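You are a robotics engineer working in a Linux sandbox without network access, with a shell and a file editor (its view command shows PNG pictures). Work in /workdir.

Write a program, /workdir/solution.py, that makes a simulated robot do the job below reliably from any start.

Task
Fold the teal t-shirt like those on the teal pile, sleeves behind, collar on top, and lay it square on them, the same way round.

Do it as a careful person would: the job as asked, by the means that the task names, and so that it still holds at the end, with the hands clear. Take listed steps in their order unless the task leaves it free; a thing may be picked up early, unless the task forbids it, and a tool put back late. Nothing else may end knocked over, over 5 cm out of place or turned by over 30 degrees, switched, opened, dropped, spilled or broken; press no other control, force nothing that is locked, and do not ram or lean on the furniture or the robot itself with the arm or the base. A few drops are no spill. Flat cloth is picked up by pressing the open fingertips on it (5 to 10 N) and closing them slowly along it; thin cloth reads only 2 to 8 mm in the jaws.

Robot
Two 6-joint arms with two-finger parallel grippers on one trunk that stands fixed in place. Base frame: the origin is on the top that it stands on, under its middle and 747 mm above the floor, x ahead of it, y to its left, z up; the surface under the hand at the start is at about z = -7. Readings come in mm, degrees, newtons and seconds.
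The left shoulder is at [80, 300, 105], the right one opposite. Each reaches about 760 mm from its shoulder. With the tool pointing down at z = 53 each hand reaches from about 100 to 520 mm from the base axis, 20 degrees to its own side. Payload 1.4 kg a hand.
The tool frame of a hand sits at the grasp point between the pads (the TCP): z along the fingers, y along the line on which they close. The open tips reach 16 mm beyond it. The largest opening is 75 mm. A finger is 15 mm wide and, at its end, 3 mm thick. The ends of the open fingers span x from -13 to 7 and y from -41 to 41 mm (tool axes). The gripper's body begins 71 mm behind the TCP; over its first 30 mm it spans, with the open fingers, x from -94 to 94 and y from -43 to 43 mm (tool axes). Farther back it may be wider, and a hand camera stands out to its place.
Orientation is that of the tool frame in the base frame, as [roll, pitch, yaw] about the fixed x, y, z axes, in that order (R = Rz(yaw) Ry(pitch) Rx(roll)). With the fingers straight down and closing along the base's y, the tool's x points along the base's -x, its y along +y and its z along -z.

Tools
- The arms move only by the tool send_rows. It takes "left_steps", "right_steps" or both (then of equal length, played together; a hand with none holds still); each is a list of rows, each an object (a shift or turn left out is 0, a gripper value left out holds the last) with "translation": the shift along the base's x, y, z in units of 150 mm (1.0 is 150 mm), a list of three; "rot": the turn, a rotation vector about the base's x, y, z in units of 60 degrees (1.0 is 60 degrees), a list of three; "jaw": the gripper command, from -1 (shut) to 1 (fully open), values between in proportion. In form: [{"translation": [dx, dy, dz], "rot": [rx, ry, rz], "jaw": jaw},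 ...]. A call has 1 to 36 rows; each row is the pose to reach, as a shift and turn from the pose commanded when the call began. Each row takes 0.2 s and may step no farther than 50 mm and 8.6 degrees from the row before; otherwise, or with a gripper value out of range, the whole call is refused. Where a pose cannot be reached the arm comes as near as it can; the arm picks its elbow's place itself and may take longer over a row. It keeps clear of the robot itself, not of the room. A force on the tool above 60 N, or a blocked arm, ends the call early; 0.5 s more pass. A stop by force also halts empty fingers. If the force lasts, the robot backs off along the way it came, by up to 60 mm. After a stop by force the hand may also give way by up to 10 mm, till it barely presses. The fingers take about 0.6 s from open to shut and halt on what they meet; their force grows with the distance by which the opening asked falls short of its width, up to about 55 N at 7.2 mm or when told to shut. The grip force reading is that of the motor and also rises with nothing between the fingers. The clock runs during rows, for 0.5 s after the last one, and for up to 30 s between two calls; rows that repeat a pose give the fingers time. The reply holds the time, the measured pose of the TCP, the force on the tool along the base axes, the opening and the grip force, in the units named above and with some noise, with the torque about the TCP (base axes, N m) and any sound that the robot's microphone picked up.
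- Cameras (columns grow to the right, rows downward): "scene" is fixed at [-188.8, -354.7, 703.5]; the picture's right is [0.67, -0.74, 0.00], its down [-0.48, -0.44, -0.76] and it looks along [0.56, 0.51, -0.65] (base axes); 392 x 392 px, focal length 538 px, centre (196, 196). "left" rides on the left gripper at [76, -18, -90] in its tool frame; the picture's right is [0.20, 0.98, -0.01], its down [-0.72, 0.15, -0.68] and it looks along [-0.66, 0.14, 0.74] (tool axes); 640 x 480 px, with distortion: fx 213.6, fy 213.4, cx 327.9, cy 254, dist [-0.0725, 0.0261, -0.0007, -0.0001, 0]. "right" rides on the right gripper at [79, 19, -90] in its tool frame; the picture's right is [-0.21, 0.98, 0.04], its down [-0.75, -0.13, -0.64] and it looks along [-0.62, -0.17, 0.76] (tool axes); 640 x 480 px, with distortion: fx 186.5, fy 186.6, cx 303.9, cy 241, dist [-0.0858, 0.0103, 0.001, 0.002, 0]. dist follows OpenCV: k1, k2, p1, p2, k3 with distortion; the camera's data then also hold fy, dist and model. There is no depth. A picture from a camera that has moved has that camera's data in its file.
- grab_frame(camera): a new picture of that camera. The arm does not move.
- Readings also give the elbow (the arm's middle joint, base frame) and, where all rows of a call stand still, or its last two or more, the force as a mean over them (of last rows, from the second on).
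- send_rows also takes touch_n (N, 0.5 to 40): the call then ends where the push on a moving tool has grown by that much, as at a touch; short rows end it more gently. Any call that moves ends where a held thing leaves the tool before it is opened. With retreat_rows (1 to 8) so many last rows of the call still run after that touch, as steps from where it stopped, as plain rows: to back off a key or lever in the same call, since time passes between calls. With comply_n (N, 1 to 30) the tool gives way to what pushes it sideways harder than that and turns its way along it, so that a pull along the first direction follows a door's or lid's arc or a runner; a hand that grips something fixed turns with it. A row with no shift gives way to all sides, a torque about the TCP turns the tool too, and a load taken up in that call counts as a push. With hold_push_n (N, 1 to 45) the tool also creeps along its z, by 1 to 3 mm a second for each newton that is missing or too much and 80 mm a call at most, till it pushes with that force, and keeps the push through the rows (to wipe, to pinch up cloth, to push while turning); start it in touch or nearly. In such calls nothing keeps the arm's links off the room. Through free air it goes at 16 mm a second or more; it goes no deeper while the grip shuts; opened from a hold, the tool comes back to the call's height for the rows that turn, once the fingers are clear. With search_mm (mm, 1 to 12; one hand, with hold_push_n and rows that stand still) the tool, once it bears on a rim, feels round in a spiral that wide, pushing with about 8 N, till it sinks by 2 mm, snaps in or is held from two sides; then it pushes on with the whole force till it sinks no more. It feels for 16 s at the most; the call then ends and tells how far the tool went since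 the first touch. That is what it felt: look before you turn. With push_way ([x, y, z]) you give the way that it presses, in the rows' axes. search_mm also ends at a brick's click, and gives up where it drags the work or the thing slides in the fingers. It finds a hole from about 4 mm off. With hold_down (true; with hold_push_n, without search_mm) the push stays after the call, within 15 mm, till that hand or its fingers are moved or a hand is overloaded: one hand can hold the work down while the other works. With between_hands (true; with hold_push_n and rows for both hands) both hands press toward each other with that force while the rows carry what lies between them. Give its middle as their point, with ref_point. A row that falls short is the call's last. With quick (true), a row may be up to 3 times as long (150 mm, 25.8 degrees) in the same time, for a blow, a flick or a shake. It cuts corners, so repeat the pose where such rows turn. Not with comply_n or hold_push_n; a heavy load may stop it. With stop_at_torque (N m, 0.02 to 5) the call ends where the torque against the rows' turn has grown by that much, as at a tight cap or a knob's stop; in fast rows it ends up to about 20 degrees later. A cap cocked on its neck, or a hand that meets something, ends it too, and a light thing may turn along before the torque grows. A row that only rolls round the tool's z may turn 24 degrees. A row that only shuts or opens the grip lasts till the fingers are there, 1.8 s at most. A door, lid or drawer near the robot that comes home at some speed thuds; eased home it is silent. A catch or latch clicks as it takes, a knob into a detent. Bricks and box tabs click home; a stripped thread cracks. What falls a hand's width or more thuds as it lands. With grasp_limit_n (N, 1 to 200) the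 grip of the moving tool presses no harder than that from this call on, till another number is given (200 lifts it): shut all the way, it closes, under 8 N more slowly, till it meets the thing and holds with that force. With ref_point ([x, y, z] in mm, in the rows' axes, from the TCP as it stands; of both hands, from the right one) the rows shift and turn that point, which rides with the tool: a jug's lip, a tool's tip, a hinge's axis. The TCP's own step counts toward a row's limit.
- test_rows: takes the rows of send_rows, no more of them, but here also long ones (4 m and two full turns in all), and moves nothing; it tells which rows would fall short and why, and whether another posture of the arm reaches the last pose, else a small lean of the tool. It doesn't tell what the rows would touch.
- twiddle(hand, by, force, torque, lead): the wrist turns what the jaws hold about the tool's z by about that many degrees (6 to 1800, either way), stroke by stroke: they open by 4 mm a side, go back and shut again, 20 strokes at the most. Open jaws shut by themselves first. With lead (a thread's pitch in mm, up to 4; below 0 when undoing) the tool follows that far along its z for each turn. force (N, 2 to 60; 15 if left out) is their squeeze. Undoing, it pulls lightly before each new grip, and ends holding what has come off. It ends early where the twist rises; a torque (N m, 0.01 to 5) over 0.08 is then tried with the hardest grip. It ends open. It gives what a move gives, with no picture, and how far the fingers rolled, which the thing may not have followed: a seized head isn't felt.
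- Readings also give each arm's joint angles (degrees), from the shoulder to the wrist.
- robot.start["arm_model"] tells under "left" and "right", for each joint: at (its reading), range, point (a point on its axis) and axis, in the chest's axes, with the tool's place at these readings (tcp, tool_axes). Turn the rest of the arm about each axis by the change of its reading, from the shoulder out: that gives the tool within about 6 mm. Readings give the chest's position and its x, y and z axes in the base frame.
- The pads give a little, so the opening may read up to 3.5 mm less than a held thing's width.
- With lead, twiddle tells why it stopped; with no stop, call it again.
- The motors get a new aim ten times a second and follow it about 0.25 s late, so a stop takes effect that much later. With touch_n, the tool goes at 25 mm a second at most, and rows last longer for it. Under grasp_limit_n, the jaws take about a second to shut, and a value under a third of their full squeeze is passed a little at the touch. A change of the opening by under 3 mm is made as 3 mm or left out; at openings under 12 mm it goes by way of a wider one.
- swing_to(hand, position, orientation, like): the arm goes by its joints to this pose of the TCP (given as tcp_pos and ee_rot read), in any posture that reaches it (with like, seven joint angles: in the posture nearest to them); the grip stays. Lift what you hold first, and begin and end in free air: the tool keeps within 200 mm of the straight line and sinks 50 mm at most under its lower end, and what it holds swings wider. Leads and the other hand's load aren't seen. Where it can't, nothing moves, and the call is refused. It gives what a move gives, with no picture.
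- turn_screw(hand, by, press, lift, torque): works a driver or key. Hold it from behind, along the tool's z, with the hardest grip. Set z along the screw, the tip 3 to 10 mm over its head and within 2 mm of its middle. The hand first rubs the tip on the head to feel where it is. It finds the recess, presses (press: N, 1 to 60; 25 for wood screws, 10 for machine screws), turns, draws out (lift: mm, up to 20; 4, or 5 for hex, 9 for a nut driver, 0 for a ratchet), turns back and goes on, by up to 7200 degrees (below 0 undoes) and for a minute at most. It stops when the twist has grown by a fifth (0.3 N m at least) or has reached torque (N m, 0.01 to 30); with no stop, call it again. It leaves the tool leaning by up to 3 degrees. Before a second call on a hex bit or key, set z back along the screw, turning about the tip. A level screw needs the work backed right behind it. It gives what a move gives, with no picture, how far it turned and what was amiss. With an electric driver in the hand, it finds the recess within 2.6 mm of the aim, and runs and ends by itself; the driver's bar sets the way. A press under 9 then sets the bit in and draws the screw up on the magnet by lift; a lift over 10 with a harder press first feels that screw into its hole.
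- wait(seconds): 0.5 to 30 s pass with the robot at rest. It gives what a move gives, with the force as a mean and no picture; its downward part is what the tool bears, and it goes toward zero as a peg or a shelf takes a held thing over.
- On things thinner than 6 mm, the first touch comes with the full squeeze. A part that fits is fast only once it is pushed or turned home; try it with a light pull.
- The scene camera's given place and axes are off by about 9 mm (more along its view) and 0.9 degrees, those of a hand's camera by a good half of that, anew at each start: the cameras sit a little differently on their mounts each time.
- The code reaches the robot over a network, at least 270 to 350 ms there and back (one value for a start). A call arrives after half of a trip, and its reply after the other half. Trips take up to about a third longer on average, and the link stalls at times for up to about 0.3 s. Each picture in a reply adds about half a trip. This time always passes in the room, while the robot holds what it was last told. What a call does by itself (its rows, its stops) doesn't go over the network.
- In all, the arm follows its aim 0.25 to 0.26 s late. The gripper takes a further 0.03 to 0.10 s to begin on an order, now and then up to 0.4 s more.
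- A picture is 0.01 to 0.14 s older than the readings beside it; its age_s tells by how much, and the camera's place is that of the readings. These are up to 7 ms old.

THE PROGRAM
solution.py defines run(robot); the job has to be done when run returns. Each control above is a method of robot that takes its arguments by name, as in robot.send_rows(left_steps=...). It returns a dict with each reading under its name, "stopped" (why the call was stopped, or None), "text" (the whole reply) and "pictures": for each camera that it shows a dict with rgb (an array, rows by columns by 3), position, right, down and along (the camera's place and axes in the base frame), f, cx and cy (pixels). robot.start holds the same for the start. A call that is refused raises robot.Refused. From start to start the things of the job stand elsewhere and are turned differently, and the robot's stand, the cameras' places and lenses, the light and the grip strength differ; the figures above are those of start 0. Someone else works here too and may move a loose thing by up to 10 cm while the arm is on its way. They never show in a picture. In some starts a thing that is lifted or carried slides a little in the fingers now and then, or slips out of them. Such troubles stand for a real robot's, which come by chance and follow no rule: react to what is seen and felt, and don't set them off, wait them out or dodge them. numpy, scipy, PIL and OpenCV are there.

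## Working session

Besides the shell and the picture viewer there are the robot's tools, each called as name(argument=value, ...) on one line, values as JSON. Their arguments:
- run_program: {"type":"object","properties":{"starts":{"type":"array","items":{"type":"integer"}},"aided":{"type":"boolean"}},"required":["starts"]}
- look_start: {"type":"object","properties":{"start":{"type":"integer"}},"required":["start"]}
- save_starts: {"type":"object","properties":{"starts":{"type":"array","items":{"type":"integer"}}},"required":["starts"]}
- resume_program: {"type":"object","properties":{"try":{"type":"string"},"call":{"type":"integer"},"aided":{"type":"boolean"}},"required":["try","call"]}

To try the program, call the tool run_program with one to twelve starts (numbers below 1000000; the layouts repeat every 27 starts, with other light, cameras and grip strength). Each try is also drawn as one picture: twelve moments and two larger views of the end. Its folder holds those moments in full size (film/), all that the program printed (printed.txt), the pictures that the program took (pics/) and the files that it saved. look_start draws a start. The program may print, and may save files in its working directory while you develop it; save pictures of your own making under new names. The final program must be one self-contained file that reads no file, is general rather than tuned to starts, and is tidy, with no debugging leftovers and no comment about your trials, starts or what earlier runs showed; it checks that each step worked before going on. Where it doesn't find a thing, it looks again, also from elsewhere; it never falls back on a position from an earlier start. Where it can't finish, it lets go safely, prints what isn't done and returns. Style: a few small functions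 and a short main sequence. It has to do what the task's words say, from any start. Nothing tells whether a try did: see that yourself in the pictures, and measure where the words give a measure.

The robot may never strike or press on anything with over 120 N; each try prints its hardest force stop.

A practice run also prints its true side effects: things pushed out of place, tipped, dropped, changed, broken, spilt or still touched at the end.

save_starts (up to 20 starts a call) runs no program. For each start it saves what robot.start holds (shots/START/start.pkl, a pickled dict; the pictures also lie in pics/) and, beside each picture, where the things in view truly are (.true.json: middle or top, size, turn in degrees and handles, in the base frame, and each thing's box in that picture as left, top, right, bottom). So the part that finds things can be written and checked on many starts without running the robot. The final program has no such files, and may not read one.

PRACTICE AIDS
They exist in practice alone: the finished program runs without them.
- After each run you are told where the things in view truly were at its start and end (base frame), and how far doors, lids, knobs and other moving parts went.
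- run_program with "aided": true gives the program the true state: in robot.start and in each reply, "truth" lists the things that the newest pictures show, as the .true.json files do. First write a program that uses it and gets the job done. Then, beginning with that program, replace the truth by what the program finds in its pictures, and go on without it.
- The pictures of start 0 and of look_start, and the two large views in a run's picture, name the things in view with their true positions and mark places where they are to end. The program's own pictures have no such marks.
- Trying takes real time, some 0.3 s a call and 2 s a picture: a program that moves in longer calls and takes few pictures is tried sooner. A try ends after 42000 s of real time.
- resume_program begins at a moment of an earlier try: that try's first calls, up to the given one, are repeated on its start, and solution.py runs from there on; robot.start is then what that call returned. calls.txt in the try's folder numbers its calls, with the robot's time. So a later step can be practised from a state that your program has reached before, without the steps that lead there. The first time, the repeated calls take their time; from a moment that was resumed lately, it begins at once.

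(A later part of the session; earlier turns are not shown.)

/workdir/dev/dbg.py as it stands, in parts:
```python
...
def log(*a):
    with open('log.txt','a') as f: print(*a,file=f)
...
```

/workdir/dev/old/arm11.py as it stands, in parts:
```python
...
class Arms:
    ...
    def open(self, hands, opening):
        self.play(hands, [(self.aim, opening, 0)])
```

```bash
cd /workdir; cat dev/a2.py
```

```text
# ---------------------------------------------------------------- seeing

CUT = np.array([(0, 0), (-3, 35), (-14, 54), (-2, 69), (32, 158), (88, 253), (102, 262), (189, 204), (173, 167),
                (435, 167)])                                # half a t-shirt: mm down from the neck, mm to the side
CUT = np.vstack([CUT, CUT[:0:-1] * [1, -1]])
STENCIL = cv2.fillPoly(np.zeros((1600, 1800), np.uint8), [(2 * CUT + [450, 800]).astype(np.int32)], 1)
BEYOND = (ndimage.distance_transform_edt(1 - STENCIL) - ndimage.distance_transform_edt(STENCIL)) / 2
ARM_DOUBT = np.tile([0.5, 0.6, 0.8, 3, 2, 3, 12, 8, 5, 4, 4, 4, 0.6, 0.6, 0.6], 2)
CELL = 8
FLOOR = np.stack(np.meshgrid(np.arange(-100, 1000, CELL), np.arange(-900, 900, CELL), [0], indexing='ij'), -1)[:, :, 0]
OVERVIEWS = [[HOME, [10, -20, 85, 80, 88, -10], [-40, -20, 85, 80, 90, 0]],
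             [[40, -20, 85, 80, 90, 0], [0, 15, 60, 75, 90, 0], [-80, -20, 85, 80, 90, 0]]]
View = namedtuple('View', 'hand Q picture mount axes colours pallor rays')


class Piece(namedtuple('Piece', 'x y z angle size length width height')):
    """A shirt on the table: its neck, its way to the hem, its scale, and the box that it is folded into."""

    def at(self, down, side, up=0):
        return np.array(self[:3]) + down * heading(self.angle) + side * heading(self.angle + 90) + up * UP

    def own(self, points):
        return (points - self[:3]) @ heading(self.angle), (points - self[:3]) @ heading(self.angle + 90)

    def middle(self):
        return self.at(self.length / 2, 0)

    def moved(self, middle, angle):
        x, y, _ = middle - self.length / 2 * heading(angle)
        return self._replace(x=x, y=y, angle=angle)

    def offset(self, other):
        """How far its middle lies from the other's, and by how much it is turned against it."""
        return np.linalg.norm(self.middle() - other.middle()), abs(wrapped(self.angle - other.angle))

    def outline(self):
        down, side = np.clip(self.size * CUT, [-50, -self.width / 2], [self.length, self.width / 2]).T
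        return self.at(down[:, None], side[:, None])

    def beyond(self, points):
        """How far points lie outside the outline."""
        down, side = self.own(points)
        cut = ndimage.map_coordinates(BEYOND, [2 * side / self.size + 800, 2 * down / self.size + 450],
                                      order=1, mode='nearest')
        hem = 2 * self.length + 0.4 * self.height - 435 * self.size
        flap = np.maximum(hem - down, abs(side) - 167 * self.size)
        return np.max([np.minimum(cut, flap), down - self.length, abs(side) - self.width / 2], 0)

    def missed(self, eyes, rays):
        """How far lines of sight pass outside the piece."""
        return np.min([self.beyond(landing(eyes, rays, self.z + part * self.height)) for part in (0.1, 0.5, 0.9)], 0)


def landing(eyes, rays, z):
    return eyes + rays * ((z - eyes[:, 2]) / np.minimum(rays[:, 2], -1e-3))[:, None]


def outlines(mask):
    found, _ = cv2.findContours(mask.astype(np.uint8), cv2.RETR_EXTERNAL, cv2.CHAIN_APPROX_NONE)
    return [outline[:, 0] for outline in found if len(outline) > 60]


def colours_of(rgb):
    """1 where a picture shows teal cloth, 0.01 where it shows something else that is light, 0 where it is dark."""
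    r, g, b = cv2.split(cv2.GaussianBlur(rgb.astype(np.float32), (0, 0), 0.8))
    teal = (np.minimum(g, 1.2 * b) - r > 0.16 * (g + r + 12)) & (b < 1.6 * g)
    return cv2.fillPoly(0.01 * (r > 95).astype(np.float32), outlines(teal), 1)


def sample(image, pixels):
    return ndimage.map_coordinates(image, [pixels[..., 1], pixels[..., 0]], np.float32, order=1)


def rim_pixels(rgb, colours):
    """Where teal borders on something light, to a fraction of a pixel."""
    teal = colours > 0.5
    pixels = np.vstack([outline[::6] for outline in outlines(teal)] + [np.zeros((1, 2))])
    slopes = np.gradient(cv2.GaussianBlur(teal.astype(np.float32), (0, 0), 2))
    out = -unit(np.stack([sample(slope, pixels) for slope in slopes[::-1]], 1) + 1e-9)
    red = sample(rgb[..., 0], pixels[:, None] + out[:, None] * np.linspace(-4, 4, 17)[:, None])
    inner, outer = red[:, :2].mean(1, keepdims=True), red[:, -2:].mean(1, keepdims=True)
    shift = np.clip((outer - red) / np.maximum(outer - inner, 1), 0, 1).sum(1, keepdims=True) / 2 - 4.25
    light = outer[:, 0] > 0.85 * sample(rgb[..., 1], pixels - 4 * out)
    return (pixels + shift * out)[light & (pixels > 4).all(1) & (pixels < np.array(teal.shape[::-1]) - 5).all(1)]


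def lens(picture):
    f = picture['f']
    matrix = [[f, 0, picture['cx'] - 0.5], [0, picture.get('fy', f), picture['cy'] - 0.5], [0, 0, 1]]
    return np.array(matrix, float), np.array(picture.get('dist', np.zeros(5)), float)


def view_of(hand, Q, picture):
    """A picture with its camera's place and axes and its rays along the teal rims, all in the tool's frame."""
    tcp, tool, _ = Model().chain(hand, Q)
    left, _, right = np.linalg.svd(np.array([picture['right'], picture['down'], picture['along']]).T)
    axes, colours = tool.T @ left @ right, colours_of(picture['rgb'])
    pixels = np.vstack([[0, 0], rim_pixels(picture['rgb'], colours)])
    flat = cv2.undistortPointsIter(pixels[:, None], *lens(picture), None, None, (3, 60, 1e-6))[1:, 0]
    rays = np.c_[flat, np.ones(len(flat))] @ axes.T
    pallor = (colours != 0) * (picture['rgb'][..., 0] + 1.0) / (picture['rgb'][..., 1] + 1.0)
    return View(hand, Q, picture, tool.T @ (picture['position'] - tcp), axes, colours, pallor, rays)


def cameras(model, views):
    """For each view, the camera's true place and the turn from the tool's frame, as given, to the base's."""
    places, turns = np.zeros((len(views), 3)), np.zeros((len(views), 3, 3))
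    for hand, error in model.errors.items():
        mine = [view.hand == hand for view in views]
        tcp, tool, _ = model.chain(hand, np.array([view.Q for view in views]))
        places[mine] = (tcp + np.einsum('nij,nj->ni', tool, [view.mount + error[9:12] for view in views]))[mine]
        turns[mine] = tool[mine] @ turned(error[12:])
    return places, turns


def sight_lines(model, views):
    places, turns = cameras(model, views)
    return (np.repeat(places, [len(view.rays) for view in views], 0),
            np.vstack([view.rays @ turn.T for view, turn in zip(views, turns)]))


def seen_at(model, views, images, points, steep=0.03):
    """What the views' images show at these points, the steepest view counting most; 0 is no vote."""
    values, weights = [], []
    for view, image, place, turn in zip(views, images, *cameras(model, views)):
        rays = unit(points - place).reshape(-1, 3)
        ahead = rays @ turn @ view.axes
        values.append(sample(image, cv2.projectPoints(ahead, np.zeros(3), np.zeros(3), *lens(view.picture))[0][:, 0]))
        weights.append((ahead[:, 2] > 0.45) * (values[-1] != 0) * abs(rays[:, 2]) ** 3)
    mean = np.sum(np.multiply(values, weights), 0) / (np.sum(weights, 0) + steep)
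    return mean.reshape(points.shape[:2]).astype(np.float32)


def chest(model, views, piece, margin=0):
    """A top view of the print on a piece's chest, 4 mm a cell; what isn't seen counts as plain cloth."""
    cells = np.mgrid[30 - margin:191 + margin:4, -72 - margin:73 + margin:4][..., None]
    seen = seen_at(model, views, [view.pallor for view in views], piece.at(*cells, 0.85 * piece.height), 1e-6)
    seen[seen == 0] = np.median(np.append(seen[seen > 0], 0))
    return cv2.GaussianBlur(seen, (0, 0), 1.5)


def likeness(model, views, piece, pattern, margin=0):
    """How well the chest shows the pattern, up to 1, for each shift within the margin."""
    return cv2.matchTemplate(chest(model, views, piece, margin), pattern, cv2.TM_CCOEFF_NORMED)


def match(model, views, piece, pattern, turns):
    """The piece where its chest shows the pattern best, within a hand's length and these turns, and how well."""
    options = []
    for turn in turns:
        guess = piece.moved(piece.middle(), wrapped(piece.angle + turn))
        _, best, _, (side, down) = cv2.minMaxLoc(likeness(model, views, guess, pattern, 120))
        options.append((best, guess.moved(guess.at(guess.length / 2 + 4 * down - 120, 4 * side - 120), guess.angle)))

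    def nudged(by):
        return Piece(*(max(options)[1] + by @ np.eye(8)[[0, 1, 3, 7]]))

    def unlike(by):
        return (by[3] / 150) ** 2 - likeness(model, views, nudged(by), pattern).max()

    result = minimize(unlike, np.zeros(4), method='Nelder-Mead', options={'initial_simplex': 4 * np.eye(5, 4), 'xatol': 0.1})
    return nudged(result.x), -result.fun


def search(model, views, piece, free=True):
    """The piece where it covers most teal, with most print on its chest, and a score of about 1 if it is all seen."""
    marks = [view.colours * (0.01 + (view.pallor > 0.75)) for view in views]
    tops = [free * seen_at(model, views, images, FLOOR + (piece.z + 0.7 * piece.height) * UP)
            for images in ([view.colours for view in views], marks)]
    cells, options = FLOOR[:91, :91] - FLOOR[45, 45], []
    for angle in range(-180, 180, 5):
        guess = piece.moved(np.zeros(3), angle)
        shapes = guess.beyond(cells) < 0, np.linalg.norm(cells - guess.at(135, 0), axis=-1) < 70
        cover = sum(cv2.filter2D(top, -1, shape / shape.sum(), borderType=cv2.BORDER_CONSTANT)
                    for top, shape in zip(tops, shapes))
        options.append((cover.max(), piece.moved(FLOOR.reshape(-1, 3)[cover.argmax()], angle)))
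    return max(options)[::-1]


def rims_of(model, views, piece, others=(), within=60):
    """The views with only those rays that can belong to the piece."""
    kept = []
    for view in views:
        eyes, rays = sight_lines(model, [view])
        off = piece.missed(eyes, rays)
        near = (abs(off) < within) & (unit(rays)[:, 2] < -0.5)
        kept.append(view._replace(rays=view.rays[np.all([near] + [off < o.missed(eyes, rays) for o in others], 0)]))
    return kept


def blur(eyes, rays):
    """About how many millimetres of the table half a pixel covers."""
    return np.maximum(eyes[:, 2] / np.minimum(unit(rays)[:, 2], -1e-3) ** 2 / 500, 0.6)


def fit(model, views, piece, doubt, arm_doubt=()):
    """Fits the piece to the rims, and the arms' errors too if these are in doubt. Gives model and piece."""
    free, known = np.flatnonzero(doubt), sight_lines(model, views)
    weights = 1 / blur(*known)

    def unpack(x):
        guess = Model((x[len(free):] * arm_doubt).reshape(2, -1)) if len(arm_doubt) else model
        return guess, Piece(*(piece + x[:len(free)] @ np.diag(doubt)[free]))

    def residuals(x, noise):
        guess, shape = unpack(x)
        off = shape.missed(*(known if guess is model else sight_lines(guess, views))) * weights - 1
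        return np.r_[0.25 * noise * np.sign(off) * np.sqrt(np.log1p((off / noise) ** 2)), x]

    x = np.zeros(len(free) + len(arm_doubt))
    for noise in (20, 6, 2):
        x = least_squares(residuals, x, args=(noise,), max_nfev=15).x
    return unpack(x)


def glance(arms):
    return [view_of(hand, arms.angles(), arms.robot.grab_frame(camera=hand)['pictures'][hand]) for hand in HANDS]


def look(arms, postures):
    """Both hands' views from each of the postures."""
    views = []
    arms.jaws = dict.fromkeys(HANDS, 75)
    for Q in postures:
        arms.travel(Q)
        arms.settle(2)
        views += glance(arms)
    return views


def viewpoints(model, targets, slants):
    """Postures in which the hands point at their targets from well above, with these rolls and leans."""
    for roll, lean in slants:
        goals = {hand: Goal(target, heading(bearing(target - foot(hand)) + SIDE[hand] * (90 + roll), lean), 0, 240)
                 for hand, target in targets.items()}
        yield model.posture(goals, first_guess(goals, [roll, roll]), 60)[0]


def spot_things(model, views, z):
    """Roughly where the open shirt and the pile lie, or None if one of them isn't seen."""
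    shirt, seen = search(model, views, Piece(0, 0, z, 0, 1, 435, 600, 2))
    pile, also_seen = search(model, views, Piece(0, 0, z, 0, 1, 212, 184, 36), shirt.beyond(FLOOR) > 10)
    return (shirt, pile) if seen > 0.7 and also_seen > 0.38 else None


def survey(arms):
    """Finds the open shirt and the pile, and from the shirt's outline the errors of the arms' readings."""
    views = []
    for postures in OVERVIEWS:
        views += look(arms, np.tile(postures, 2))
        if things := spot_things(Model(), views, 0):
            break
    else:
        raise Trouble('the open t-shirt and the pile were not found')
    shirt, pile = things
    ends = sorted([pile.middle(), shirt.middle()], key=lambda place: -place[1])
    views += look(arms, viewpoints(Model(), dict(zip(HANDS, ends)), [(90, 0), (0, 25), (0, -25), (-90, 0)]))
    sides = {hand: shirt.at(shirt.length / 2, SIDE[hand] * 150) for hand in HANDS}
    views += look(arms, viewpoints(Model(), sides, [(-90, 0), (0, 30), (90, 0)]))
    for within in (70, 20):
        arms.model, shirt = fit(arms.model, rims_of(arms.model, views, shirt, [pile], within),
                                shirt._replace(z=0, size=1, length=500), Piece(50, 50, 10, 10, 0.01, 0, 0, 0), ARM_DOUBT)
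    shirt = shirt._replace(length=435 * shirt.size)
    pile = (spot_things(arms.model, views, shirt.z) or things)[1]._replace(z=shirt.z, size=shirt.size)
    pattern = chest(arms.model, views, shirt)
    pile, sure = match(arms.model, views, pile, pattern, range(0, 360, 10))
    return shirt, pile if sure > 0.8 else find_again(arms, pile, pattern), pattern


def find_again(arms, piece, pattern):
    """Looks at a piece that lies about where it is thought to, from more sides if need be; gives it as it does lie."""
    hands = [hand for hand in HANDS if SIDE[hand] * piece.middle()[1] > -230]
    targets = {hand: piece.middle() + [0, 85 * SIDE[hand] * (len(hands) - 1), 0] for hand in hands}
    views = []
    for slants, turn in (([(-80, 0), (0, 0), (80, 0)], 50), ([(40, 25), (0, -25), (-40, 25)], 180)):
        views += look(arms, viewpoints(arms.model, targets, slants))
        found, sure = match(arms.model, views, piece, pattern, range(-turn, turn + 1, 10))
        if sure > 0.72:
            return found
    raise Trouble('a t-shirt that should lie smooth, with its print on top, was not found')
```

```bash
cd /workdir; cat dev/a3.py; cat dev/var.py; cat dev/guard.py; cat dev/key.py; cat dev/dbg.py
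```

```text
# ---------------------------------------------------------------- the ways of the hands
# A way is a list of legs, a leg a list of stations, and a station holds a goal for each hand that takes part.

PINCH = 48                                                  # cloth gathered by the fingers for the side fold
V = dict(mid=19, skew=3, wide=4, land=45, first=(70, 310), via=[], slide=30, H=250, uc=39, uf=22, t2=0, longer=5, F2=10, least=3.9, drag=25)


def by_waist(shirt, down, up, taut=8):
    """Goals for hands that hold the shirt's two sides, so far down from its neck and up from the table."""
    return {hand: Goal(shirt.at(down, side * (140 * shirt.size + taut), up), heading(shirt.angle), 0.2 * side)
            for hand, side in SIDE.items()}


def by_ridge(piece, side, out, up, lean=0, skew=0):
    """Goals for hands that hold both ends of a side fold, so far out from the piece's middle line and up."""
    ends = [(V['uc'] - V['t2'] * (up > 0), out, -0.3), (piece.length - V['uf'] + V['t2'] * (up > 0), out + skew, 0.22)][::-side]
    return {hand: Goal(piece.at(down, side * out, up), heading(piece.angle - side * 90, lean), side * tilt)
            for hand, (down, out, tilt) in zip(HANDS, ends)}


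def tilted(*legs):
    """The way with each hand tilted away from its arm's foot all along, if it has to reach far at the start."""
    tilts = {}
    for hand, (place, line, tilt, _) in legs[0][0].items():
        out = place - foot(hand)
        tilts[hand] = np.interp(np.hypot(*out[:2]), (470, 640), (tilt, 0.72 * np.sign(np.cross(line, UP) @ out)))
    return [[{hand: goals[hand]._replace(tilt=tilts[hand]) for hand in HANDS} for goals in leg] for leg in legs]


def halving(shirt, half):
    """The way of the half fold: pinch the waist, lift, drape with the hem half underneath, leave."""
    fold = half.length - 3
    drape = [(217 + V['drag'], 205), (146 + 0.8 * V['drag'], 160), (78 + V['drag'] / 2, 100), (42 + V['drag'] / 4, 50), (22, 16)]
    return tilted([by_waist(shirt, fold, 0, 0)],
                  [by_waist(shirt, fold - 5, 35, 4), by_waist(shirt, fold - 60, V['H']), by_waist(half, fold - 225 - V['drag'], V['H'])],
                  [by_waist(half, fold - back, up) for back, up in drape] + [by_waist(half, fold - 17, 9, 4)],
                  [by_waist(half, fold + 10, 22, 4), by_waist(half, fold + 14, 110, 4)])


def laying(half, pile, side):
    """The way of the side folds: pinch one, lift, lay the other flap on the pile, come back over it, leave."""
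    top = Piece(*pile.at(2, 3 + side * V['mid'], pile.height), *pile[3:])._replace(length=half.length)
    edge, skew = pile.width / 2, V['skew']
    flap = 167 * half.size - edge - 10
    hang, end = edge + V['wide'] - PINCH / 2 - 3 + 167 * half.size, edge - 17
    over = [(flap - edge + 12 - V['land'], hang + 12, 45), (-edge - 28 - V['land'] / 2, hang - flap - 25, 50)]
    back = [(-40, 100, 45), (end - 42, 52, 35), (end - 12, 28, 35, skew), (end, 15, 35, skew)]
    away = [(end + 32, 32, 35, skew), (end + 45, 95, 35, skew)]
    return tilted([by_ridge(half, side, edge + V['wide'], 0)],
                  [by_ridge(half, side, edge - 6, 35), by_ridge(half, side, 20, 170, 15), by_ridge(top, side, *V['first'], 45)],
                  *[[by_ridge(top, side, *spot) for spot in leg] for leg in (V['via'] + over[:1], over[1:], back[:2], back[2:], away)])


def drawing(pile, near, across):
    """The way of the left hand that slides the pile by its top; the cloth lags behind the fingers."""
    shift, turn = near.middle() - pile.middle(), 1.1 * (near.angle - pile.angle)
    start, shift = pile.middle() + pile.height * UP, shift + 18 * heading(bearing(shift))
    legs = [[{'left': Goal(start + part * shift, heading(pile.angle + part * turn + across))}] for part in np.linspace(0, 1, 5)]
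    return legs + [[lifted(legs[-1][0], 80)]]


def pushing(stack, home):
    """The way of the left hand that pushes the pile's lowest shirt along an arc, by a corner if the arc is tight."""
    distance, turn = stack.offset(home)[0], wrapped(home.angle - stack.angle)
    chord = np.clip(abs(turn) / 0.8, distance + 3, distance + 20)
    turn = np.clip(turn, -0.8 * chord, 0.8 * chord)
    course = bearing(home.middle() - stack.middle()) - 0.57 * turn
    behind = course + 180 + 30 * turn / chord
    if abs(turn) > 0.4 * chord:
        behind += 45 - (behind - stack.angle) % 90

    def station(part, clear, up=0):
        tips = []
        for way in (behind - 19, behind + 19):
            radius = np.linalg.norm(2 * heading(way - stack.angle)[:2] / [stack.length, stack.width], 6) ** -1
            tips.append((radius + clear) * heading(way + 0.95 * part * turn))
        gone = chord * part * np.sinc(part * turn / 360) / np.sinc(turn / 360) * heading(course + part * turn / 2)
        return {'left': Goal(stack.middle() + gone + np.mean(tips, 0) + (8 + up) * UP, unit(tips[0] - tips[1]), 0.25)}

    arc = [station(part, -12) for part in np.linspace(0, 1, 7)]
    return [[station(0, 35)], arc[:1], arc[1:4], arc[4:], [station(1, 30), station(1, 40, 110)]]


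def milestones(way):
    return [lifted(way[0][0], 95)] + 2 * way[0] + [leg[-1] for leg in way[1:-1]]


def effort(model, way):
    return model.best_posture(milestones(way))[1]


# ---------------------------------------------------------------- choosing where to work

def on_table(piece, shirt, pile):
    """Whether a piece stays on the part of the table that the shirt and the pile were seen to lie on."""
    known = np.vstack([shirt.outline(), pile.outline(), [shirt.at(*spot) for spot in product((50, 400), (-400, 400))]])
    table = cv2.convexHull(known[:, :2].astype(np.float32))
    return min(cv2.pointPolygonTest(table, point[:2].tolist(), True) for point in piece.outline()) > -25


def half_places(shirt, pile, near, side):
    """For each of several turns, the free place for the half-folded shirt that is most easily reached."""
    def strain(half):
        stations = [by_waist(half, half.length - back, 0) for back in (0, 250)] + 2 * [by_ridge(half, side, 90, 0)]
        return sum((np.linalg.norm(goals[hand].place - foot(hand)) - 400) ** 4 for goals in stations for hand in HANDS)

    def free(half):
        swept = half.at(*np.mgrid[-45:101:70, -240:241:40].reshape(2, -1, 1))
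        gaps = (min(other.beyond(half.outline()).min(), half.beyond(other.outline()).min()) for other in (pile, near))
        return (apart(swept, STAND[:, :3]) - STAND[:, 3]).min() > 20 and min(gaps) > 0 and on_table(half, shirt, pile)

    shape = shirt._replace(length=pile.length + V['longer'], height=10)
    for turn in range(0, 57, 14):
        places = [shape.moved([x, y, 0], side * turn) for x, y in product(range(300, 500, 15), range(-300, 0, 15))]
        yield from islice(filter(free, sorted(places, key=strain)), 1)


def plan(model, shirt, pile):
    """Where to lay the half-folded shirt, where both hands can reach the pile, and which side they take."""
    side, angle = (1, max(pile.angle, 80)) if pile.angle > -30 else (-1, min(pile.angle, -50))
    options = []
    for near in [pile.moved([x, y, 0], angle) for y, x in product((180, 140), (420, 395, 370))] + [pile]:
        if on_table(near, shirt, pile) and min(options, default=[np.inf])[0] > 150:
            options += [(effort(model.minding(pile), halving(shirt, half)) + (half.angle - shirt.angle) ** 2 / 50
                         + effort(model.minding(near), laying(half, near, side)), half, near, side)
                        for half in half_places(shirt, pile, near, side)]
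    if not options:
        raise Trouble('there is no room to fold the t-shirt')
    return min(options)[1:]


# ---------------------------------------------------------------- the job

def approach(arms, piece, pattern, way_for, opening):
    """Hovers at the start of the way for a piece, which is found anew if it has moved. Gives the way and the piece."""
    shift = np.inf
    for _ in range(4):
        way, arms.jaws = way_for(piece), dict.fromkeys(HANDS, opening)
        arms.travel(arms.model.best_posture(milestones(way))[0])
        arms.settle()
        if shift < 12 or likeness(arms.model, glance(arms), piece, pattern).max() > 0.6:
            return way, piece
        found = find_again(arms, piece, pattern)
        piece, shift = found._replace(height=piece.height), found.offset(piece)[0]
    raise Trouble('the t-shirts keep being moved')


def lower(arms, goals, newtons):
    """Sets the fingertips down gently and presses."""
    for height, pace in ((35, 20), (16, 8)):
        arms.follow([lifted(goals, height)], pace)
        arms.settle()
    arms.follow([lifted(goals, 3)], 6)
    for part in (0.25, 0.5, 0.75, 1):
        arms.press(goals, part * newtons)


def pinch(arms, goals, newtons, least):
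    """Closes the fingertips slowly along the cloth; a hand that got too little spreads it and tries again."""
    hands, opening = HANDS, arms.jaws['left']
    lower(arms, goals, newtons)
    for more in (0, 2, 4):
        for jog, gap in enumerate(np.r_[np.linspace(opening, 13, opening // 8), 0]):
            arms.push.update(dict.fromkeys(hands, newtons + more + 0.5 * (1 - jog % 2)))
            arms.grip(hands, gap)
        arms.go(2)
        hands = [hand for hand, gap in zip(HANDS, least) if arms.gap(hand) < gap - more / 4]
        if not hands:
            return arms.ease()
    raise Trouble('the fingers did not get hold of the cloth')


def carry(arms, way, pace):
    """Takes the pinched cloth along the way, feeling that it is still held, and lets it go at the end."""
    for count, leg in enumerate(way[1:-1]):
        if min(map(arms.gap, HANDS)) < 0.9:
            raise Trouble('the t-shirt slipped out of the fingers')
        arms.follow(leg, pace if count else 22)
        arms.settle(1 if count else 3)
    arms.grip(HANDS, 27)
    arms.follow(way[-1])
    arms.go()


def fold_in_half(arms, shirt, half, pattern):
    way, _ = approach(arms, shirt, pattern, lambda piece: halving(piece, half), 40)
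    pinch(arms, way[0][0], 5, (2.3, 2.3))
    carry(arms, way, 20)
    return find_again(arms, half, pattern)


def draw_pile(arms, pile, near, pattern):
    """Slides the pile to where both hands reach it. Gives it as it then lies and as it lay."""
    def best_way(piece):
        return min((drawing(piece, near, across) for across in (0, 90)), key=lambda way: effort(arms.model, way))

    places = []
    while np.greater(pile.offset(near), (35, 18)).any():
        if len(places) == 3:
            raise Trouble('the pile could not be brought within reach')
        way, pile = approach(arms, pile, pattern, best_way, 75)
        places.append(pile)
        lower(arms, way[0][0], 8)
        arms.follow(sum(way[1:-1], []), 14)
        arms.go(1)
        arms.ease()
        arms.follow(way[-1])
        pile = find_again(arms, near, pattern)._replace(height=near.height)
    return pile, (places + [pile])[0]


def pat(arms, stack, side):
    """Presses the folds flat."""
    arms.grip(HANDS, 30)
    for out, stroke in ((18 - stack.width / 2, V['slide']), (0, 0), (stack.width / 2 - 24, 0)):
        goals = by_ridge(stack, side, out, stack.height)
        arms.follow([by_ridge(stack, side, out + 1.6 * stroke, stack.height + 80)])
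        arms.follow([lifted(goals, -12)], 14)
        arms.press(HANDS, 9)
        arms.go(1)
        arms.ease()
        arms.follow([lifted(goals, 80)])


def fold_onto_pile(arms, half, pile, side, pattern):
    way, half = approach(arms, half, pattern, lambda piece: laying(piece, pile, side), PINCH)
    pinch(arms, way[0][0], V['F2'], (V['least'], 3)[::-side])
    carry(arms, way, 15)
    stack = pile._replace(height=pile.height + 16, length=half.length)
    pat(arms, stack, side)
    return find_again(arms, stack, pattern)


def push_back(arms, stack, pile, home, pattern):
    """Pushes the pile, with the new shirt as it lies on it, back to its place."""
    home = stack.moved(home.at(*pile.own(stack.middle())), stack.angle + home.angle - pile.angle)
    for _ in range(4):
        if np.greater(stack.offset(home), (25, 16)).any():
            way = pushing(stack, home)
            arms.travel(arms.model.best_posture(milestones(way))[0])
            lower(arms, way[0][0], 0)
            arms.follow(sum(way[1:-1], []), 12)
            arms.follow(way[-1])
            stack = find_again(arms, home, pattern)
    if np.greater(stack.offset(home), (45, 28)).any():
        raise Trouble('the pile is not back in its place')


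def let_go(arms):
    """Sets down what the hands hold, opens them and takes them out of the way."""
    arms.ease()
    with suppress(Trouble, arms.robot.Refused):
        if min(arms.jaws.values()) == 0:
            tips = {hand: arms.model.tip(hand, arms.aim) for hand in HANDS}
            goals = {hand: Goal(np.minimum(tips[hand], [np.inf, np.inf, 80]), arms.model.chain(hand, arms.aim)[1][:, 1])
                     for hand in HANDS}
            arms.follow([goals], 12)
            arms.grip(HANDS, 40)
            arms.follow([lifted(goals, 90)])
        arms.travel(np.tile(HOME, 2))
        arms.go()


def run(robot):
    arms = Arms(robot)
    try:
        shirt, pile, pattern = survey(arms)
        model = arms.model
        half, near, side = plan(model, shirt, pile)
        arms.model = model.minding(pile)
        half = fold_in_half(arms, shirt, half, pattern)
        pile, home = draw_pile(arms, pile, near, pattern)
        arms.model = model.minding(pile)
        stack = fold_onto_pile(arms, half, pile, side, pattern)
        arms.model = model
        push_back(arms, stack, pile, home, pattern)
        if np.greater(stack.offset(pile), (28, 12)).any():
            raise Trouble('the t-shirt is folded but does not lie square on the pile')
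    except (Trouble, robot.Refused) as trouble:
        print('Not done:', trouble)
    let_go(arms)
VARIANTS={11: {'land': 45}, 12: {'land': 45}, 16: {'land': 45}, 21: {'land': 45}, 14: {'first': (98, 308), 'via': [(15, 305, 45)]}, 20: {'first': (98, 308), 'via': [(15, 305, 45)]}, 17: {'first': (98, 308), 'via': [(15, 305, 45)]}, 5: {'first': (98, 308), 'via': [(15, 305, 45)]}, 15: {'via': [(-5, 306, 45)]}, 18: {'via': [(-5, 306, 45)]}, 22: {'via': [(-5, 306, 45)]}, 24: {'via': [(-5, 306, 45)]}}
_run=run
def run(robot):
    import traceback
    try:
        if 'truth' in robot.start: k=layout(robot); V.update(VARIANTS.get(k,{})); log('variant',k,VARIANTS.get(k))
        _run(Spy(robot))
    except Exception: log('!!CRASH',traceback.format_exc()); keep('crash'); print('crash')
def layout(robot):
    K={(320, -64): 0, (385, 326): 0, (379, 332): 0, (304, -23): 1, (396, 403): 1, (391, 409): 1, (339, -9): 2, (429, 329): 2, (423, 336): 2, (359, 56): 3, (427, 486): 3, (419, 488): 3, (314, -7): 4, (325, 417): 4, (319, 423): 4, (296, 12): 5, (593, 205): 5, (593, 213): 5, (316, 39): 6, (374, 467): 6, (367, 472): 6, (301, -50): 7, (405, 359): 7, (398, 363): 7, (317, 21): 8, (435, 399): 8, (429, 405): 8, (392, -12): 9, (366, 433): 9, (357, 432): 9, (323, -27): 10, (398, 432): 10, (394, 439): 10, (323, -125): 11, (425, 239): 11, (418, 244): 11, (345, -71): 12, (404, 330): 12, (397, 334): 12, (301, -10): 13, (401, 341): 13, (395, 347): 13, (357, 45): 14, (394, 459): 14, (386, 462): 14, (299, -16): 15, (400, 391): 15, (392, 394): 15, (482, -331): 16, (261, 41): 16, (253, 39): 16, (301, -37): 17, (469, 267): 17, (463, 273): 17, (360, 69): 18, (472, 353): 18, (466, 358): 18, (327, -19): 19, (372, 412): 19, (375, 420): 19, (291, 18): 20, (344, 430): 20, (338, 435): 20, (289, -34): 21, (386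, 398): 21, (378, 401): 21, (317, 49): 22, (332, 425): 22, (326, 431): 22, (324, -53): 23, (459, 393): 23, (454, 400): 23, (320, -9): 24, (413, 352): 24, (406, 356): 24, (303, 36): 25, (374, 369): 25, (366, 373): 25, (284, -21): 26, (416, 434): 26, (408, 431): 26}
    return min((np.linalg.norm(np.subtract(c,t['centre'][:2])),i) for c,i in K.items() for t in robot.start['truth'])[1]
PILES={0: (379.0, 332.0, 33.0, -4.6), 1: (391.0, 409.0, 39.0, -11.1), 2: (423.0, 336.0, 33.0, -6.1), 3: (419.0, 488.0, 39.0, 25.5), 4: (319.0, 423.0, 36.0, -4.6), 5: (593.0, 213.0, 38.0, -50.6), 6: (367.0, 472.0, 33.0, 5.3), 7: (398.0, 363.0, 40.0, 13.7), 8: (429.0, 405.0, 34.0, 2.8), 9: (357.0, 432.0, 36.0, 48.3), 10: (394.0, 439.0, 37.0, -14.3), 11: (418.0, 244.0, 39.0, 8.3), 12: (397.0, 334.0, 35.0, 12.8), 13: (395.0, 347.0, 38.0, -2.2), 14: (386.0, 462.0, 33.0, 23.0), 15: (392.0, 394.0, 34.0, 16.2), 16: (253.0, 39.0, 34.0, 55.7), 17: (463.0, 273.0, 38.0, -2.7), 18: (466.0, 358.0, 36.0, 2.4), 19: (375.0, 420.0, 38.0, -70.3), 20: (338.0, 435.0, 38.0, 4.6), 21: (378.0, 401.0, 34.0, 20.1), 22: (326.0, 431.0, 33.0, -3.1), 23: (454.0, 400.0, 34.0, -11.4), 24: (406.0, 356.0, 31.0, 9.0), 25: (366.0, 373.0, 35.0, 14.6), 26: (408.0, 431.0, 37.0, 64.5)}


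import time, pickle, sys
np.set_printoptions(precision=1,suppress=True,linewidth=200)
T0=time.time(); LOG=[]; SEEN=[]; TRUTH={}; ERR=[None]; SURE=[0]; STAGE=[0]
def I(a): return '('+','.join(f'{x:.0f}' for x in np.ravel(a))+')'
def log(*a):
    with open('log.txt','a') as f: print(*a,file=f)
def keep(tag,**k):
    LOG.append(dict(tag=tag,views=SEEN[:],truth=list(TRUTH.values()),errors=ERR[0],**k)); SEEN.clear(); TRUTH.clear(); pickle.dump(LOG,open('log.pkl','wb'))
def note(s,tag,pics=0):
    r=s.reading; m=s.model
    log(tag,round(time.time()-T0),r['clock'],*[f"| {h[0]} {I(m.tip(h,s.aim))} err {I(m.tip(h,s.angles())-m.tip(h,s.aim))} Fz {r[h+'_contact_force'][2]} gap {r[h+'_finger_gap']}" for h in HANDS],
        '| slant',*[f"{57*(y:=m.chain(h,s.angles())[1][:,1])[2]*np.sign(y[0]):.1f}" for h in HANDS],'roll',I(s.angles()[5::6]))
    if pics:
        for c in ('left','right','scene')[:pics]: s.robot.grab_frame(camera=c)
        keep(tag)
def tell(tag,**k):
    log(tag,round(time.time()-T0),*[f'{n} {I(v)}' for n,v in k.items()]); keep(tag,**{n:tuple(np.ravel(v)) for n,v in k.items()})
class Spy:
    def __init__(s,r): s.r=r; s.start=s.last=r.start; s.Refused=r.Refused
    def grab_frame(s,camera):
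        r=s.r.grab_frame(camera=camera); SEEN.append((camera,np.hstack([np.delete(s.last[h+'_joint angles'],2) for h in HANDS]),r['pictures'][camera]))
        for t in r.get('truth',[]): TRUTH[t['name'],'folded' in t['name'] and t['centre'][2]>12]=t
        return r
    def send_rows(s,**k):
        s.last=r=s.r.send_rows(**k)
        if r['stopped'] or 'reach' in r['text'] or 'sound' in r['text']: log('!!STOP',r['clock'],r['stopped'],*[l for l in r['text'].split('\n') if 'reach' in l or 'sound' in l])
        return r
def after(name,hook,owner=None):
    f=getattr(owner,name) if owner else globals()[name]
    def g(*a,**k):
        out=f(*a,**k); hook(sys._getframe(1),out,*a); return out
    setattr(owner,name,g) if owner else globals().update({name:g})
after('survey',lambda fr,out,arms:ERR.__setitem__(0,np.array(list(arms.model.errors.values()))))
after('match',lambda fr,out,*a:SURE.__setitem__(0,100*out[1]))
after('plan',lambda fr,o,m,shirt,pile:tell('plan',shirt=shirt,pile=pile,near=o[1],half=o[0],side=o[2],sure=SURE[0]))
after('likeness',lambda fr,o,*a:fr.f_code.co_name=='approach' and tell('hover',like=100*o.max()))
def _found(fr,o,*a):
    tag,key={'fold_in_half':('half','half'),'draw_pile':('near','near'),'fold_onto_pile':('end','stack'),'push_back':('back','stack')}.get(fr.f_code.co_name,('again','piece')); tell(tag,**{key:o},sure=SURE[0])
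after('find_again',_found)
after('draw_pile',lambda fr,o,*a:any(e['tag']=='near' for e in LOG) or tell('near',near=o[0],sure=0))
after('go',lambda fr,o,s,*a:fr.f_code.co_name=='pinch' and note(s,'shut',2*(fr.f_locals['newtons']>6)),Arms)
def _settled(fr,o,s,*a):
    if fr.f_code.co_name=='carry':
        k=fr.f_locals['count']; note(s,*([('up',3),('down',0)] if len(fr.f_locals['way'])==4 else [('hang',3),('over',0),('over',0),('low',0),('laid',3)])[k])
after('settle',_settled,Arms)
after('carry',lambda fr,o,s,way,p:len(way)>4 and note(s,'loose',3))
```

```bash
cd /workdir/dev; cat t44.py; cat v5.py; cat v3.py; cat v4.py; cat nl.py; ls ../runs | tail -40
```

```text
"""final geometry in the pile's frame: u, and v (+ = near side); corners: collar-near, collar-far, fold-far, fold-near"""
exec(open('/workdir/dev/nl.py').read())
for i,L in runs(sys.argv[1],[int(x) for x in sys.argv[2:]] or None):
    n=[e for e in L if e['tag']=='near']; e=entry(L,'end')
    if not e or not tshirt(e): continue
    N=Piece(*n[-1]['near']); s=entry(L,'plan')['side'][0]; f=lambda p:np.c_[N.own(np.array(p,float).reshape(-1,3))]*[1,s]; t=tshirt(e); K=Piece(*e['stack']); l=tshirt(entry(L,'loose'))
    def cs(t):
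        c=f(t['corners']); return ''.join(I(c[(c@d).argmax()]) for d in ((-1,1),(-1,-1),(1,-1),(1,1))).ljust(38)
    var=open(glob.glob(f'/workdir/runs/{int(sys.argv[1]):03d}_start{i}')[0]+'/log.txt').readline().split(' ',2)[2].strip().translate(str.maketrans('','',"{}': "))[:12]
    print(i,var.ljust(12),f"{e['sure'][0]:.0f} print",I(f(K.middle())),f"{s*(K.angle-N.angle):.0f}deg neck",I(f(t['neck'])),'ctr',I(f(l['centre'])),I(f(t['centre'])),cs(t),f"top {l['top_z']-N.z:.0f}>{t['top_z']-N.z:.0f} z {t['centre'][2]-N.z:.0f} open {t['lies_open']}",'pile',*[I(f(x['centre'])) for x in tpiles(e)[:1]],'hems',''.join(I(x) for x in f(t['own_corners'])))
"""v5.py RUN tags cols starts: true ortho + height map (blue 30, green 60, red 90)"""
exec(open('/workdir/dev/nl.py').read())
ims=[]
for i,L in runs(sys.argv[1],[int(x) for x in sys.argv[4:]] or None):
    for e in L:
        if e['tag'] in sys.argv[2].split(','):
            P=Piece(*e.get('stack',e.get('near')))
            if e['tag']!='back': P=Piece(*entry(L,'near')['near'])
            h,im=heights(Model(e['errors']),vw(e),P); t=colours_of(im)>0; c=hcol(h)*t[...,None]; x=h[45:135,38:112]
            both=cv2.resize(np.hstack([mark(np.ascontiguousarray(a),P,[P.at(-5,-92),P.at(208,-92),P.at(208,92),P.at(-5,92)],(255,255,255),s=2) for a in (im,c.astype(np.uint8))]),None,fx=1.4,fy=1.4)
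            ims.append(label(both,f"{i} {e['tag']}  {np.median(x):.0f}+-{x.std():.1f} top {tshirt(e)['top_z']-P.z if tshirt(e) else 0:.0f}"))
grid(ims,int(sys.argv[3]))
"""v3.py RUN tag key up cols [starts]: best ortho view of a fitted piece per start"""
exec(open('/workdir/dev/nl.py').read())
R,tag,key,up,cols=sys.argv[1:6]; only=[int(x) for x in sys.argv[6:]] or None; ims=[]
for i,L in runs(R,only):
  for e in [e for e in L if e['tag']==tag]:
    M=Model(e['errors']); P=Piece(*e[key]); W=vw(e); box=dict(u=(-70,290),v=(-290,290),s=1.5) if key=='half' else dict(u=(-60,280),v=(-150,150),s=1.0) if key!='shirt' else dict(u=(-70,500),v=(-300,300),s=2)
    O=[ortho(M,v,P,float(up),**box) for v in W]; pl,_=cameras(M,W)
    sc=[(colours_of(o)!=0).mean()+.5*unit(p-P.middle())[2] for o,p in zip(O,pl)]; im=O[int(np.argmax(sc))]
    mark(im,P,P.outline(),(255,0,0),**box); t=tshirt(e)
    if t: mark(im,P,t['own_corners'][:2],(255,0,255),**box,line=False); mark(im,P,[t['neck']]+t['own_corners'][2:],(255,255,0),**box,line=False)
    if key!='half' and tpiles(e): mark(im,P,tpiles(e)[0]['corners'],(0,0,255),**box)
    ims.append(label(im,i))
grid(ims,int(cols))
"""v4.py RUN cols cams tags starts: raw pictures, cropped round the teal shirt"""
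exec(open('/workdir/dev/nl.py').read())
R,cols,cams,tags=sys.argv[1:5]; ims=[]; S=int(os.environ.get('S',300))
def aimed(p,c,half):
    A=np.array([p['right'],p['down'],p['along']]); w=np.array(c)-p['position']; d=np.linalg.norm(w); w/=d; r=unit(np.cross(w,UP)); dn=np.cross(w,r)
    g=np.linspace(-half,half,S); P=(d*w+g[None,:,None]*r+g[:,None,None]*dn).reshape(-1,3)@A.T
    px=cv2.projectPoints(P,np.zeros(3),np.zeros(3),*lens(p))[0].reshape(S,S,2).astype(np.float32); px[(unit(P)[:,2]<.35).reshape(S,S)]=-9
    return cv2.remap(p['rgb'],px[...,0],px[...,1],cv2.INTER_CUBIC)
for i,L in runs(R,[int(x) for x in sys.argv[5:]] or None):
    for e in L:
        if e['tag'] in tags.split(',') and tshirt(e):
            for c,Q,p in e['views']:
                if c in cams.split(','): ims.append(label(aimed(p,tshirt(e)['centre'],float(os.environ.get('H',200))),f"{i} {e['tag']} {c[0]}"))
grid(ims,int(cols))
"""tools for the new log format"""
import sys,glob,pickle,os
exec(open('/workdir/dev/a1.py').read()+open('/workdir/dev/a2.py').read()+open('/workdir/dev/a3.py').read()+open('/workdir/dev/key.py').read())
np.set_printoptions(precision=1,suppress=True,linewidth=200)
I=lambda a:'('+','.join(f'{x:.0f}' for x in np.ravel(a))+')'
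def runs(r,only=None):
    D=sorted((int(d.split('start')[-1].split('_')[0]),d) for d in glob.glob(f'/workdir/runs/{int(r):03d}_start*'))
    return [(i,pickle.load(open(d+'/log.pkl','rb'))) for i,d in D if (only is None or i in only) and os.path.exists(d+'/log.pkl')]
def entry(L,tag,k=0): return ([e for e in L if e['tag']==tag]+[None]*9)[k]
def vw(e): return [view_of(*v) for v in e['views'] if v[0]!='scene']
def ortho(model,view,piece,up,u=(-60,280),v=(-150,150),s=1.0):
    U,Vv=np.meshgrid(np.arange(u[1],u[0],-s),np.arange(v[1],v[0],-s),indexing='ij')
    P=piece.at(U[...,None],Vv[...,None],up); (place,),(turn,)=cameras(model,[view])
    p=(P-place).reshape(-1,3)@turn@view.axes; px=cv2.projectPoints(p,np.zeros(3),np.zeros(3),*lens(view.picture))[0].reshape(*U.shape,2).astype(np.float32)
    px[(unit(p)[:,2]<.35).reshape(U.shape)]=-9
    return cv2.remap(view.picture['rgb'],px[...,0],px[...,1],cv2.INTER_LINEAR)
def mark(im,piece,pts,col,u=(-60,280),v=(-150,150),s=1.0,line=True):
    a,b=piece.own(np.array(pts,float)); q=np.c_[(v[1]-b)/s,(u[1]-a)/s].round().astype(np.int32)
    if line: cv2.polylines(im,[q],True,col,1)
    else: [cv2.circle(im,tuple(map(int,x)),3,col,-1) for x in q]
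    return im
def label(im,t): im=np.ascontiguousarray(im); cv2.putText(im,str(t),(3,14),0,.5,(0,0,0),3); cv2.putText(im,str(t),(3,14),0,.5,(255,255,0),1); return im
def grid(ims,c,f='/workdir/dev/m.png'):
    ims=ims+[np.zeros_like(ims[0])]*(-len(ims)%c); cv2.imwrite(f,np.vstack([np.hstack(ims[k:k+c]) for k in range(0,len(ims),c)])[...,::-1])
def tpiles(e): return sorted([t for t in e['truth'] if 'folded' in t['name']],key=lambda t:-t['centre'][2])
def tshirt(e): return ([t for t in e['truth'] if t['name']=='teal t-shirt']+[None])[0]
def heights(M,W,P,box=dict(u=(-60,280),v=(-150,150),s=2.0),Z=np.arange(0,100,2.5)):
    C=[];O=[]; G=lambda a,s:cv2.GaussianBlur(a,(0,0),s)
    for z in Z:
        ims=np.array([ortho(M,v,P,z,**box) for v in W]).astype(np.float32); g=np.log(ims[...,1]+ims[...,2]+20); ok=(ims[...,1]>1.25*ims[...,0]+5)|(ims[...,0]>95)
        ok=np.array([G(o.astype(np.float32),2)>.9 for o in ok]); d=np.array([G(x,.6)-G(x,3) for x in g]); d=np.array([x/np.sqrt(G(x*x,3)+1e-5) for x in d])*ok
        n=ok.sum(0); C.append(G(((d.sum(0)**2-(d*d).sum(0))/np.maximum(n*(n-1),2)).astype(np.float32),3.5)); O.append((ims*ok[...,None]).sum(0)/np.maximum(n,1)[...,None])
    C=np.array(C); S=np.zeros_like(C); k=np.arange(len(Z)); pen=np.minimum(.25*abs(k[:,None]-k),3).astype(np.float32)
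    for ax in (1,2):
        for sg in (1,-1):
            A=np.moveaxis(C,ax,0)[::sg]; T=np.moveaxis(S,ax,0)[::sg]; acc=np.zeros_like(A[0])
            for j in range(len(A)): acc=A[j]+(acc[None]-pen[:,:,None]).max(1); acc-=acc.max(0); T[j]+=acc
    K=S.argmax(0); return Z[K],np.take_along_axis(np.array(O),K[None,...,None],0)[0].astype(np.uint8)
def hcol(h): return cv2.applyColorMap(np.clip((h-30)/60*255,0,255).astype(np.uint8),cv2.COLORMAP_JET)[...,::-1]
021_start556
021_start558
021_start559
021_start565
022_start1085
022_start1091
022_start1092
022_start1094
022_start1095
022_start1096
022_start1097
022_start1098
022_start1100
022_start1101
022_start1102
022_start1104
023_start1085
023_start1091
023_start1092
023_start1094
023_start1095
023_start1096
023_start1097
023_start1098
023_start1100
023_start1101
023_start1102
023_start1104
024_start1085
024_start1091
024_start1092
024_start1094
024_start1095
024_start1096
024_start1097
024_start1098
024_start1100
024_start1101
024_start1102
024_start1104
```

```bash
cd /workdir/dev; export OMP_NUM_THREADS=1; for r in 023 024; do python3 t44.py $r; done; grep -h variant ../runs/023*/log.txt ../runs/024*/log.txt
```

```text
1085 land25,z0345 96 print (110,-11) 1deg neck (-3,-6) ctr (111,-10) (110,-13) (-11,78)(22,-124)(213,-109)(204,85)    top 74>60 z 40 open 0.31 pile (99,1) hems (1,21)(47,-38)(92,-37)(73,-51)
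1091 land25       93 print (120,-9) 3deg neck (6,-16) ctr (117,-4) (117,-12) (12,73)(18,-100)(217,-82)(217,75)      top 81>61 z 39 open 0.26 pile (96,1) hems (28,-0)(30,12)(100,-63)(115,-12)
1092 land25       93 print (126,-2) 10deg neck (8,-19) ctr (128,-19) (127,-22) (5,69)(45,-116)(236,-115)(215,88)      top 63>52 z 33 open 0.32 pile (103,-4) hems (63,-28)(14,17)(88,-57)(141,-26)
1094 land25       94 print (111,-3) 1deg neck (-0,-0) ctr (112,-1) (112,-6) (10,83)(13,-77)(206,-79)(208,82)       top 84>68 z 40 open 0.26 pile (103,1) hems (28,15)(19,19)(99,-51)(66,-5)
1095 land25,z0345 96 print (118,0) 1deg neck (9,-3) ctr (121,-9) (122,-15) (18,86)(19,-82)(216,-109)(218,82)      top 79>68 z 39 open 0.3 pile (104,3) hems (49,-15)(12,12)(102,-57)(107,-29)
1096 land45,z0345 95 print (118,-7) 5deg neck (9,-15) ctr (122,-13) (122,-20) (-1,65)(18,-106)(219,-120)(206,83)     top 63>55 z 37 open 0.3 pile (100,1) hems (55,-26)(38,33)(96,-58)(131,3)
1097 land45       97 print (114,3) -0deg neck (1,4) ctr (115,-12) (114,-15) (7,83)(13,-97)(208,-111)(216,90)       top 62>54 z 35 open 0.31 pile (101,5) hems (21,-62)(22,16)(97,-58)(64,-26)
1098 land45,z0345 95 print (118,-6) 4deg neck (1,3) ctr (117,-7) (118,-11) (9,86)(20,-102)(220,-104)(210,84)      top 70>60 z 39 open 0.3 pile (101,6) hems (51,-17)(7,42)(93,-55)(82,-25)
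1100 land25,z0345 95 print (116,-3) 6deg neck (3,-15) ctr (118,-23) (118,-26) (2,69)(35,-134)(222,-112)(213,74)      top 60>52 z 33 open 0.31 pile (102,-2) hems (47,-21)(6,3)(94,-69)(98,-47)
1101 land45       95 print (116,-2) 2deg neck (8,-9) ctr (125,-19) (126,-22) (19,76)(28,-119)(220,-123)(222,80)     top 62>50 z 34 open 0.31 pile (106,-1) hems (48,-46)(21,-3)(116,-69)(114,-7)
1102 land45,z0345 96 print (113,1) 1deg neck (4,1) ctr (117,-12) (118,-19) (6,73)(19,-106)(210,-120)(218,69)      top 70>53 z 35 open 0.3 pile (105,2) hems (36,-39)(21,30)(90,-64)(94,-48)
1104 land45       94 print (116,-8) 3deg neck (4,0) ctr (117,-7) (118,-12) (15,87)(25,-108)(215,-103)(218,81)     top 66>54 z 34 open 0.3 pile (104,9) hems (35,-16)(13,13)(109,-47)(78,-4)
1085 first(98,308 96 print (107,8) -1deg neck (-6,17) ctr (110,8) (109,5) (8,114)(18,-107)(203,-104)(204,113)    top 68>56 z 39 open 0.33 pile (100,4) hems (8,41)(41,-18)(88,3)(76,-22)
1091 land45       96 print (114,6) 5deg neck (-3,3) ctr (109,-1) (110,-5) (-4,89)(21,-112)(199,-111)(205,99)     top 65>56 z 37 open 0.32 pile (95,-2) hems (28,-27)(20,36)(90,-37)(110,-20)
1092 land45       95 print (122,8) 9deg neck (11,-11) ctr (132,-16) (129,-16) (11,86)(48,-118)(242,-139)(213,104)    top 64>52 z 30 open 0.34 pile (102,-1) hems (61,-83)(10,29)(97,-47)(143,-54)
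1094 first(98,308 94 print (115,8) 1deg neck (7,6) ctr (123,-1) (123,-7) (23,98)(18,-81)(203,-110)(213,92)      top 84>66 z 38 open 0.31 pile (103,1) hems (65,12)(23,24)(112,-15)(100,-28)
1095 via[(-5,306, 95 print (119,8) 5deg neck (10,4) ctr (129,-1) (130,-6) (3,85)(22,-72)(213,-140)(215,100)      top 77>64 z 38 open 0.33 pile (104,5) hems (84,7)(22,24)(101,-42)(139,-19)
1096 land45       95 print (118,10) 6deg neck (8,4) ctr (121,7) (120,1) (-9,82)(16,-85)(217,-102)(209,99)      top 65>57 z 38 open 0.3 pile (100,0) hems (41,-8)(10,23)(98,-36)(130,20)
1097 first(98,308 93 print (112,14) -0deg neck (-8,20) ctr (106,8) (107,4) (15,109)(12,-80)(215,-62)(208,94)      top 77>62 z 39 open 0.29 pile (100,5) hems (27,5)(1,52)(83,-34)(52,-18)
1098 via[(-5,306, 95 print (113,10) 1deg neck (-7,13) ctr (109,12) (110,7) (14,102)(18,-71)(188,-93)(205,100)     top 87>74 z 41 open 0.29 pile (101,7) hems (25,8)(11,49)(85,-28)(91,-0)
1100 first(98,308 95 print (109,15) 1deg neck (-3,7) ctr (112,-7) (111,-10) (-3,86)(21,-104)(208,-121)(211,92)     top 61>51 z 35 open 0.32 pile (102,-2) hems (41,-16)(1,23)(77,-40)(102,-19)
1101 land45       96 print (111,9) -1deg neck (2,7) ctr (117,-3) (117,-9) (6,84)(16,-105)(206,-106)(218,86)      top 81>57 z 36 open 0.31 pile (105,-2) hems (29,-32)(9,19)(106,-52)(110,-2)
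1102 via[(-5,306, 98 print (109,14) -1deg neck (0,12) ctr (117,-6) (116,-9) (13,95)(14,-85)(206,-115)(213,91)      top 61>52 z 34 open 0.32 pile (106,2) hems (51,-15)(3,41)(94,-45)(116,-20)
1104 via[(-5,306, 95 print (113,14) 2deg neck (3,16) ctr (115,10) (116,6) (7,100)(17,-71)(224,-74)(214,101)      top 82>65 z 35 open 0.3 pile (110,3) hems (42,16)(13,33)(119,-15)(90,0)
variant 5 {'land': 25, 'z0': 345}
variant 11 {'land': 25}
variant 12 {'land': 25}
variant 14 {'land': 25}
variant 15 {'land': 25, 'z0': 345}
variant 16 {'land': 45, 'z0': 345}
variant 17 {'land': 45}
variant 18 {'land': 45, 'z0': 345}
variant 20 {'land': 25, 'z0': 345}
variant 21 {'land': 45}
variant 22 {'land': 45, 'z0': 345}
variant 24 {'land': 45}
variant 5 {'first': (98, 308), 'via': [(15, 305, 45)]}
variant 11 {'land': 45}
variant 12 {'land': 45}
variant 14 {'first': (98, 308), 'via': [(15, 305, 45)]}
variant 15 {'via': [(-5, 306, 45)]}
variant 16 {'land': 45}
variant 17 {'first': (98, 308), 'via': [(15, 305, 45)]}
variant 18 {'via': [(-5, 306, 45)]}
variant 20 {'first': (98, 308), 'via': [(15, 305, 45)]}
variant 21 {'land': 45}
variant 22 {'via': [(-5, 306, 45)]}
variant 24 {'via': [(-5, 306, 45)]}
```

```bash
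cd /workdir/dev; export OMP_NUM_THREADS=1; python3 v5.py 24 end 3; python3 - <<'E'
import pickle
L=pickle.load(open('/workdir/runs/024_start1101/log.pkl','rb'))
for e in L:
    if e['tag']=='end':
        for t in e['truth']: print(t)
E
cat ../runs/024_start1101/printed.txt | head -40; ls ../runs/024_start1101
```

```text
{'name': 'teal t-shirt', 'centre': [401.0, 185.0, 33.0], 'corners': [[326.0, 301.0, 32.0], [290.0, 92.0, 30.0], [478.0, 69.0, 33.0], [512.0, 255.0, 11.0]], 'top_z': 54.0, 'own_corners': [[408.0, 94.0, 24.0], [355.0, 84.0, 24.0], [442.0, 166.0, 37.0], [393.0, 179.0, 25.0]], 'lies_open': 0.31, 'neck': [365.0, 75.0, 31.0]}
{'name': 'folded teal t-shirt', 'centre': [392.0, 174.0, 15.0], 'corners': [[347.0, 299.0, 14.0], [283.0, 107.0, 18.0], [461.0, 70.0, 7.0], [483.0, 270.0, 15.0]], 'top_z': 28.0}
{'name': 'folded teal t-shirt', 'centre': [398.0, 180.0, 0.0], 'corners': [[357.0, 307.0, 2.0], [286.0, 117.0, 5.0], [463.0, 72.0, 7.0], [492.0, 275.0, -3.0]], 'top_z': 10.0}
calls.txt
film
film.png
log.pkl
log.txt
pics
printed.txt
solution.py
```

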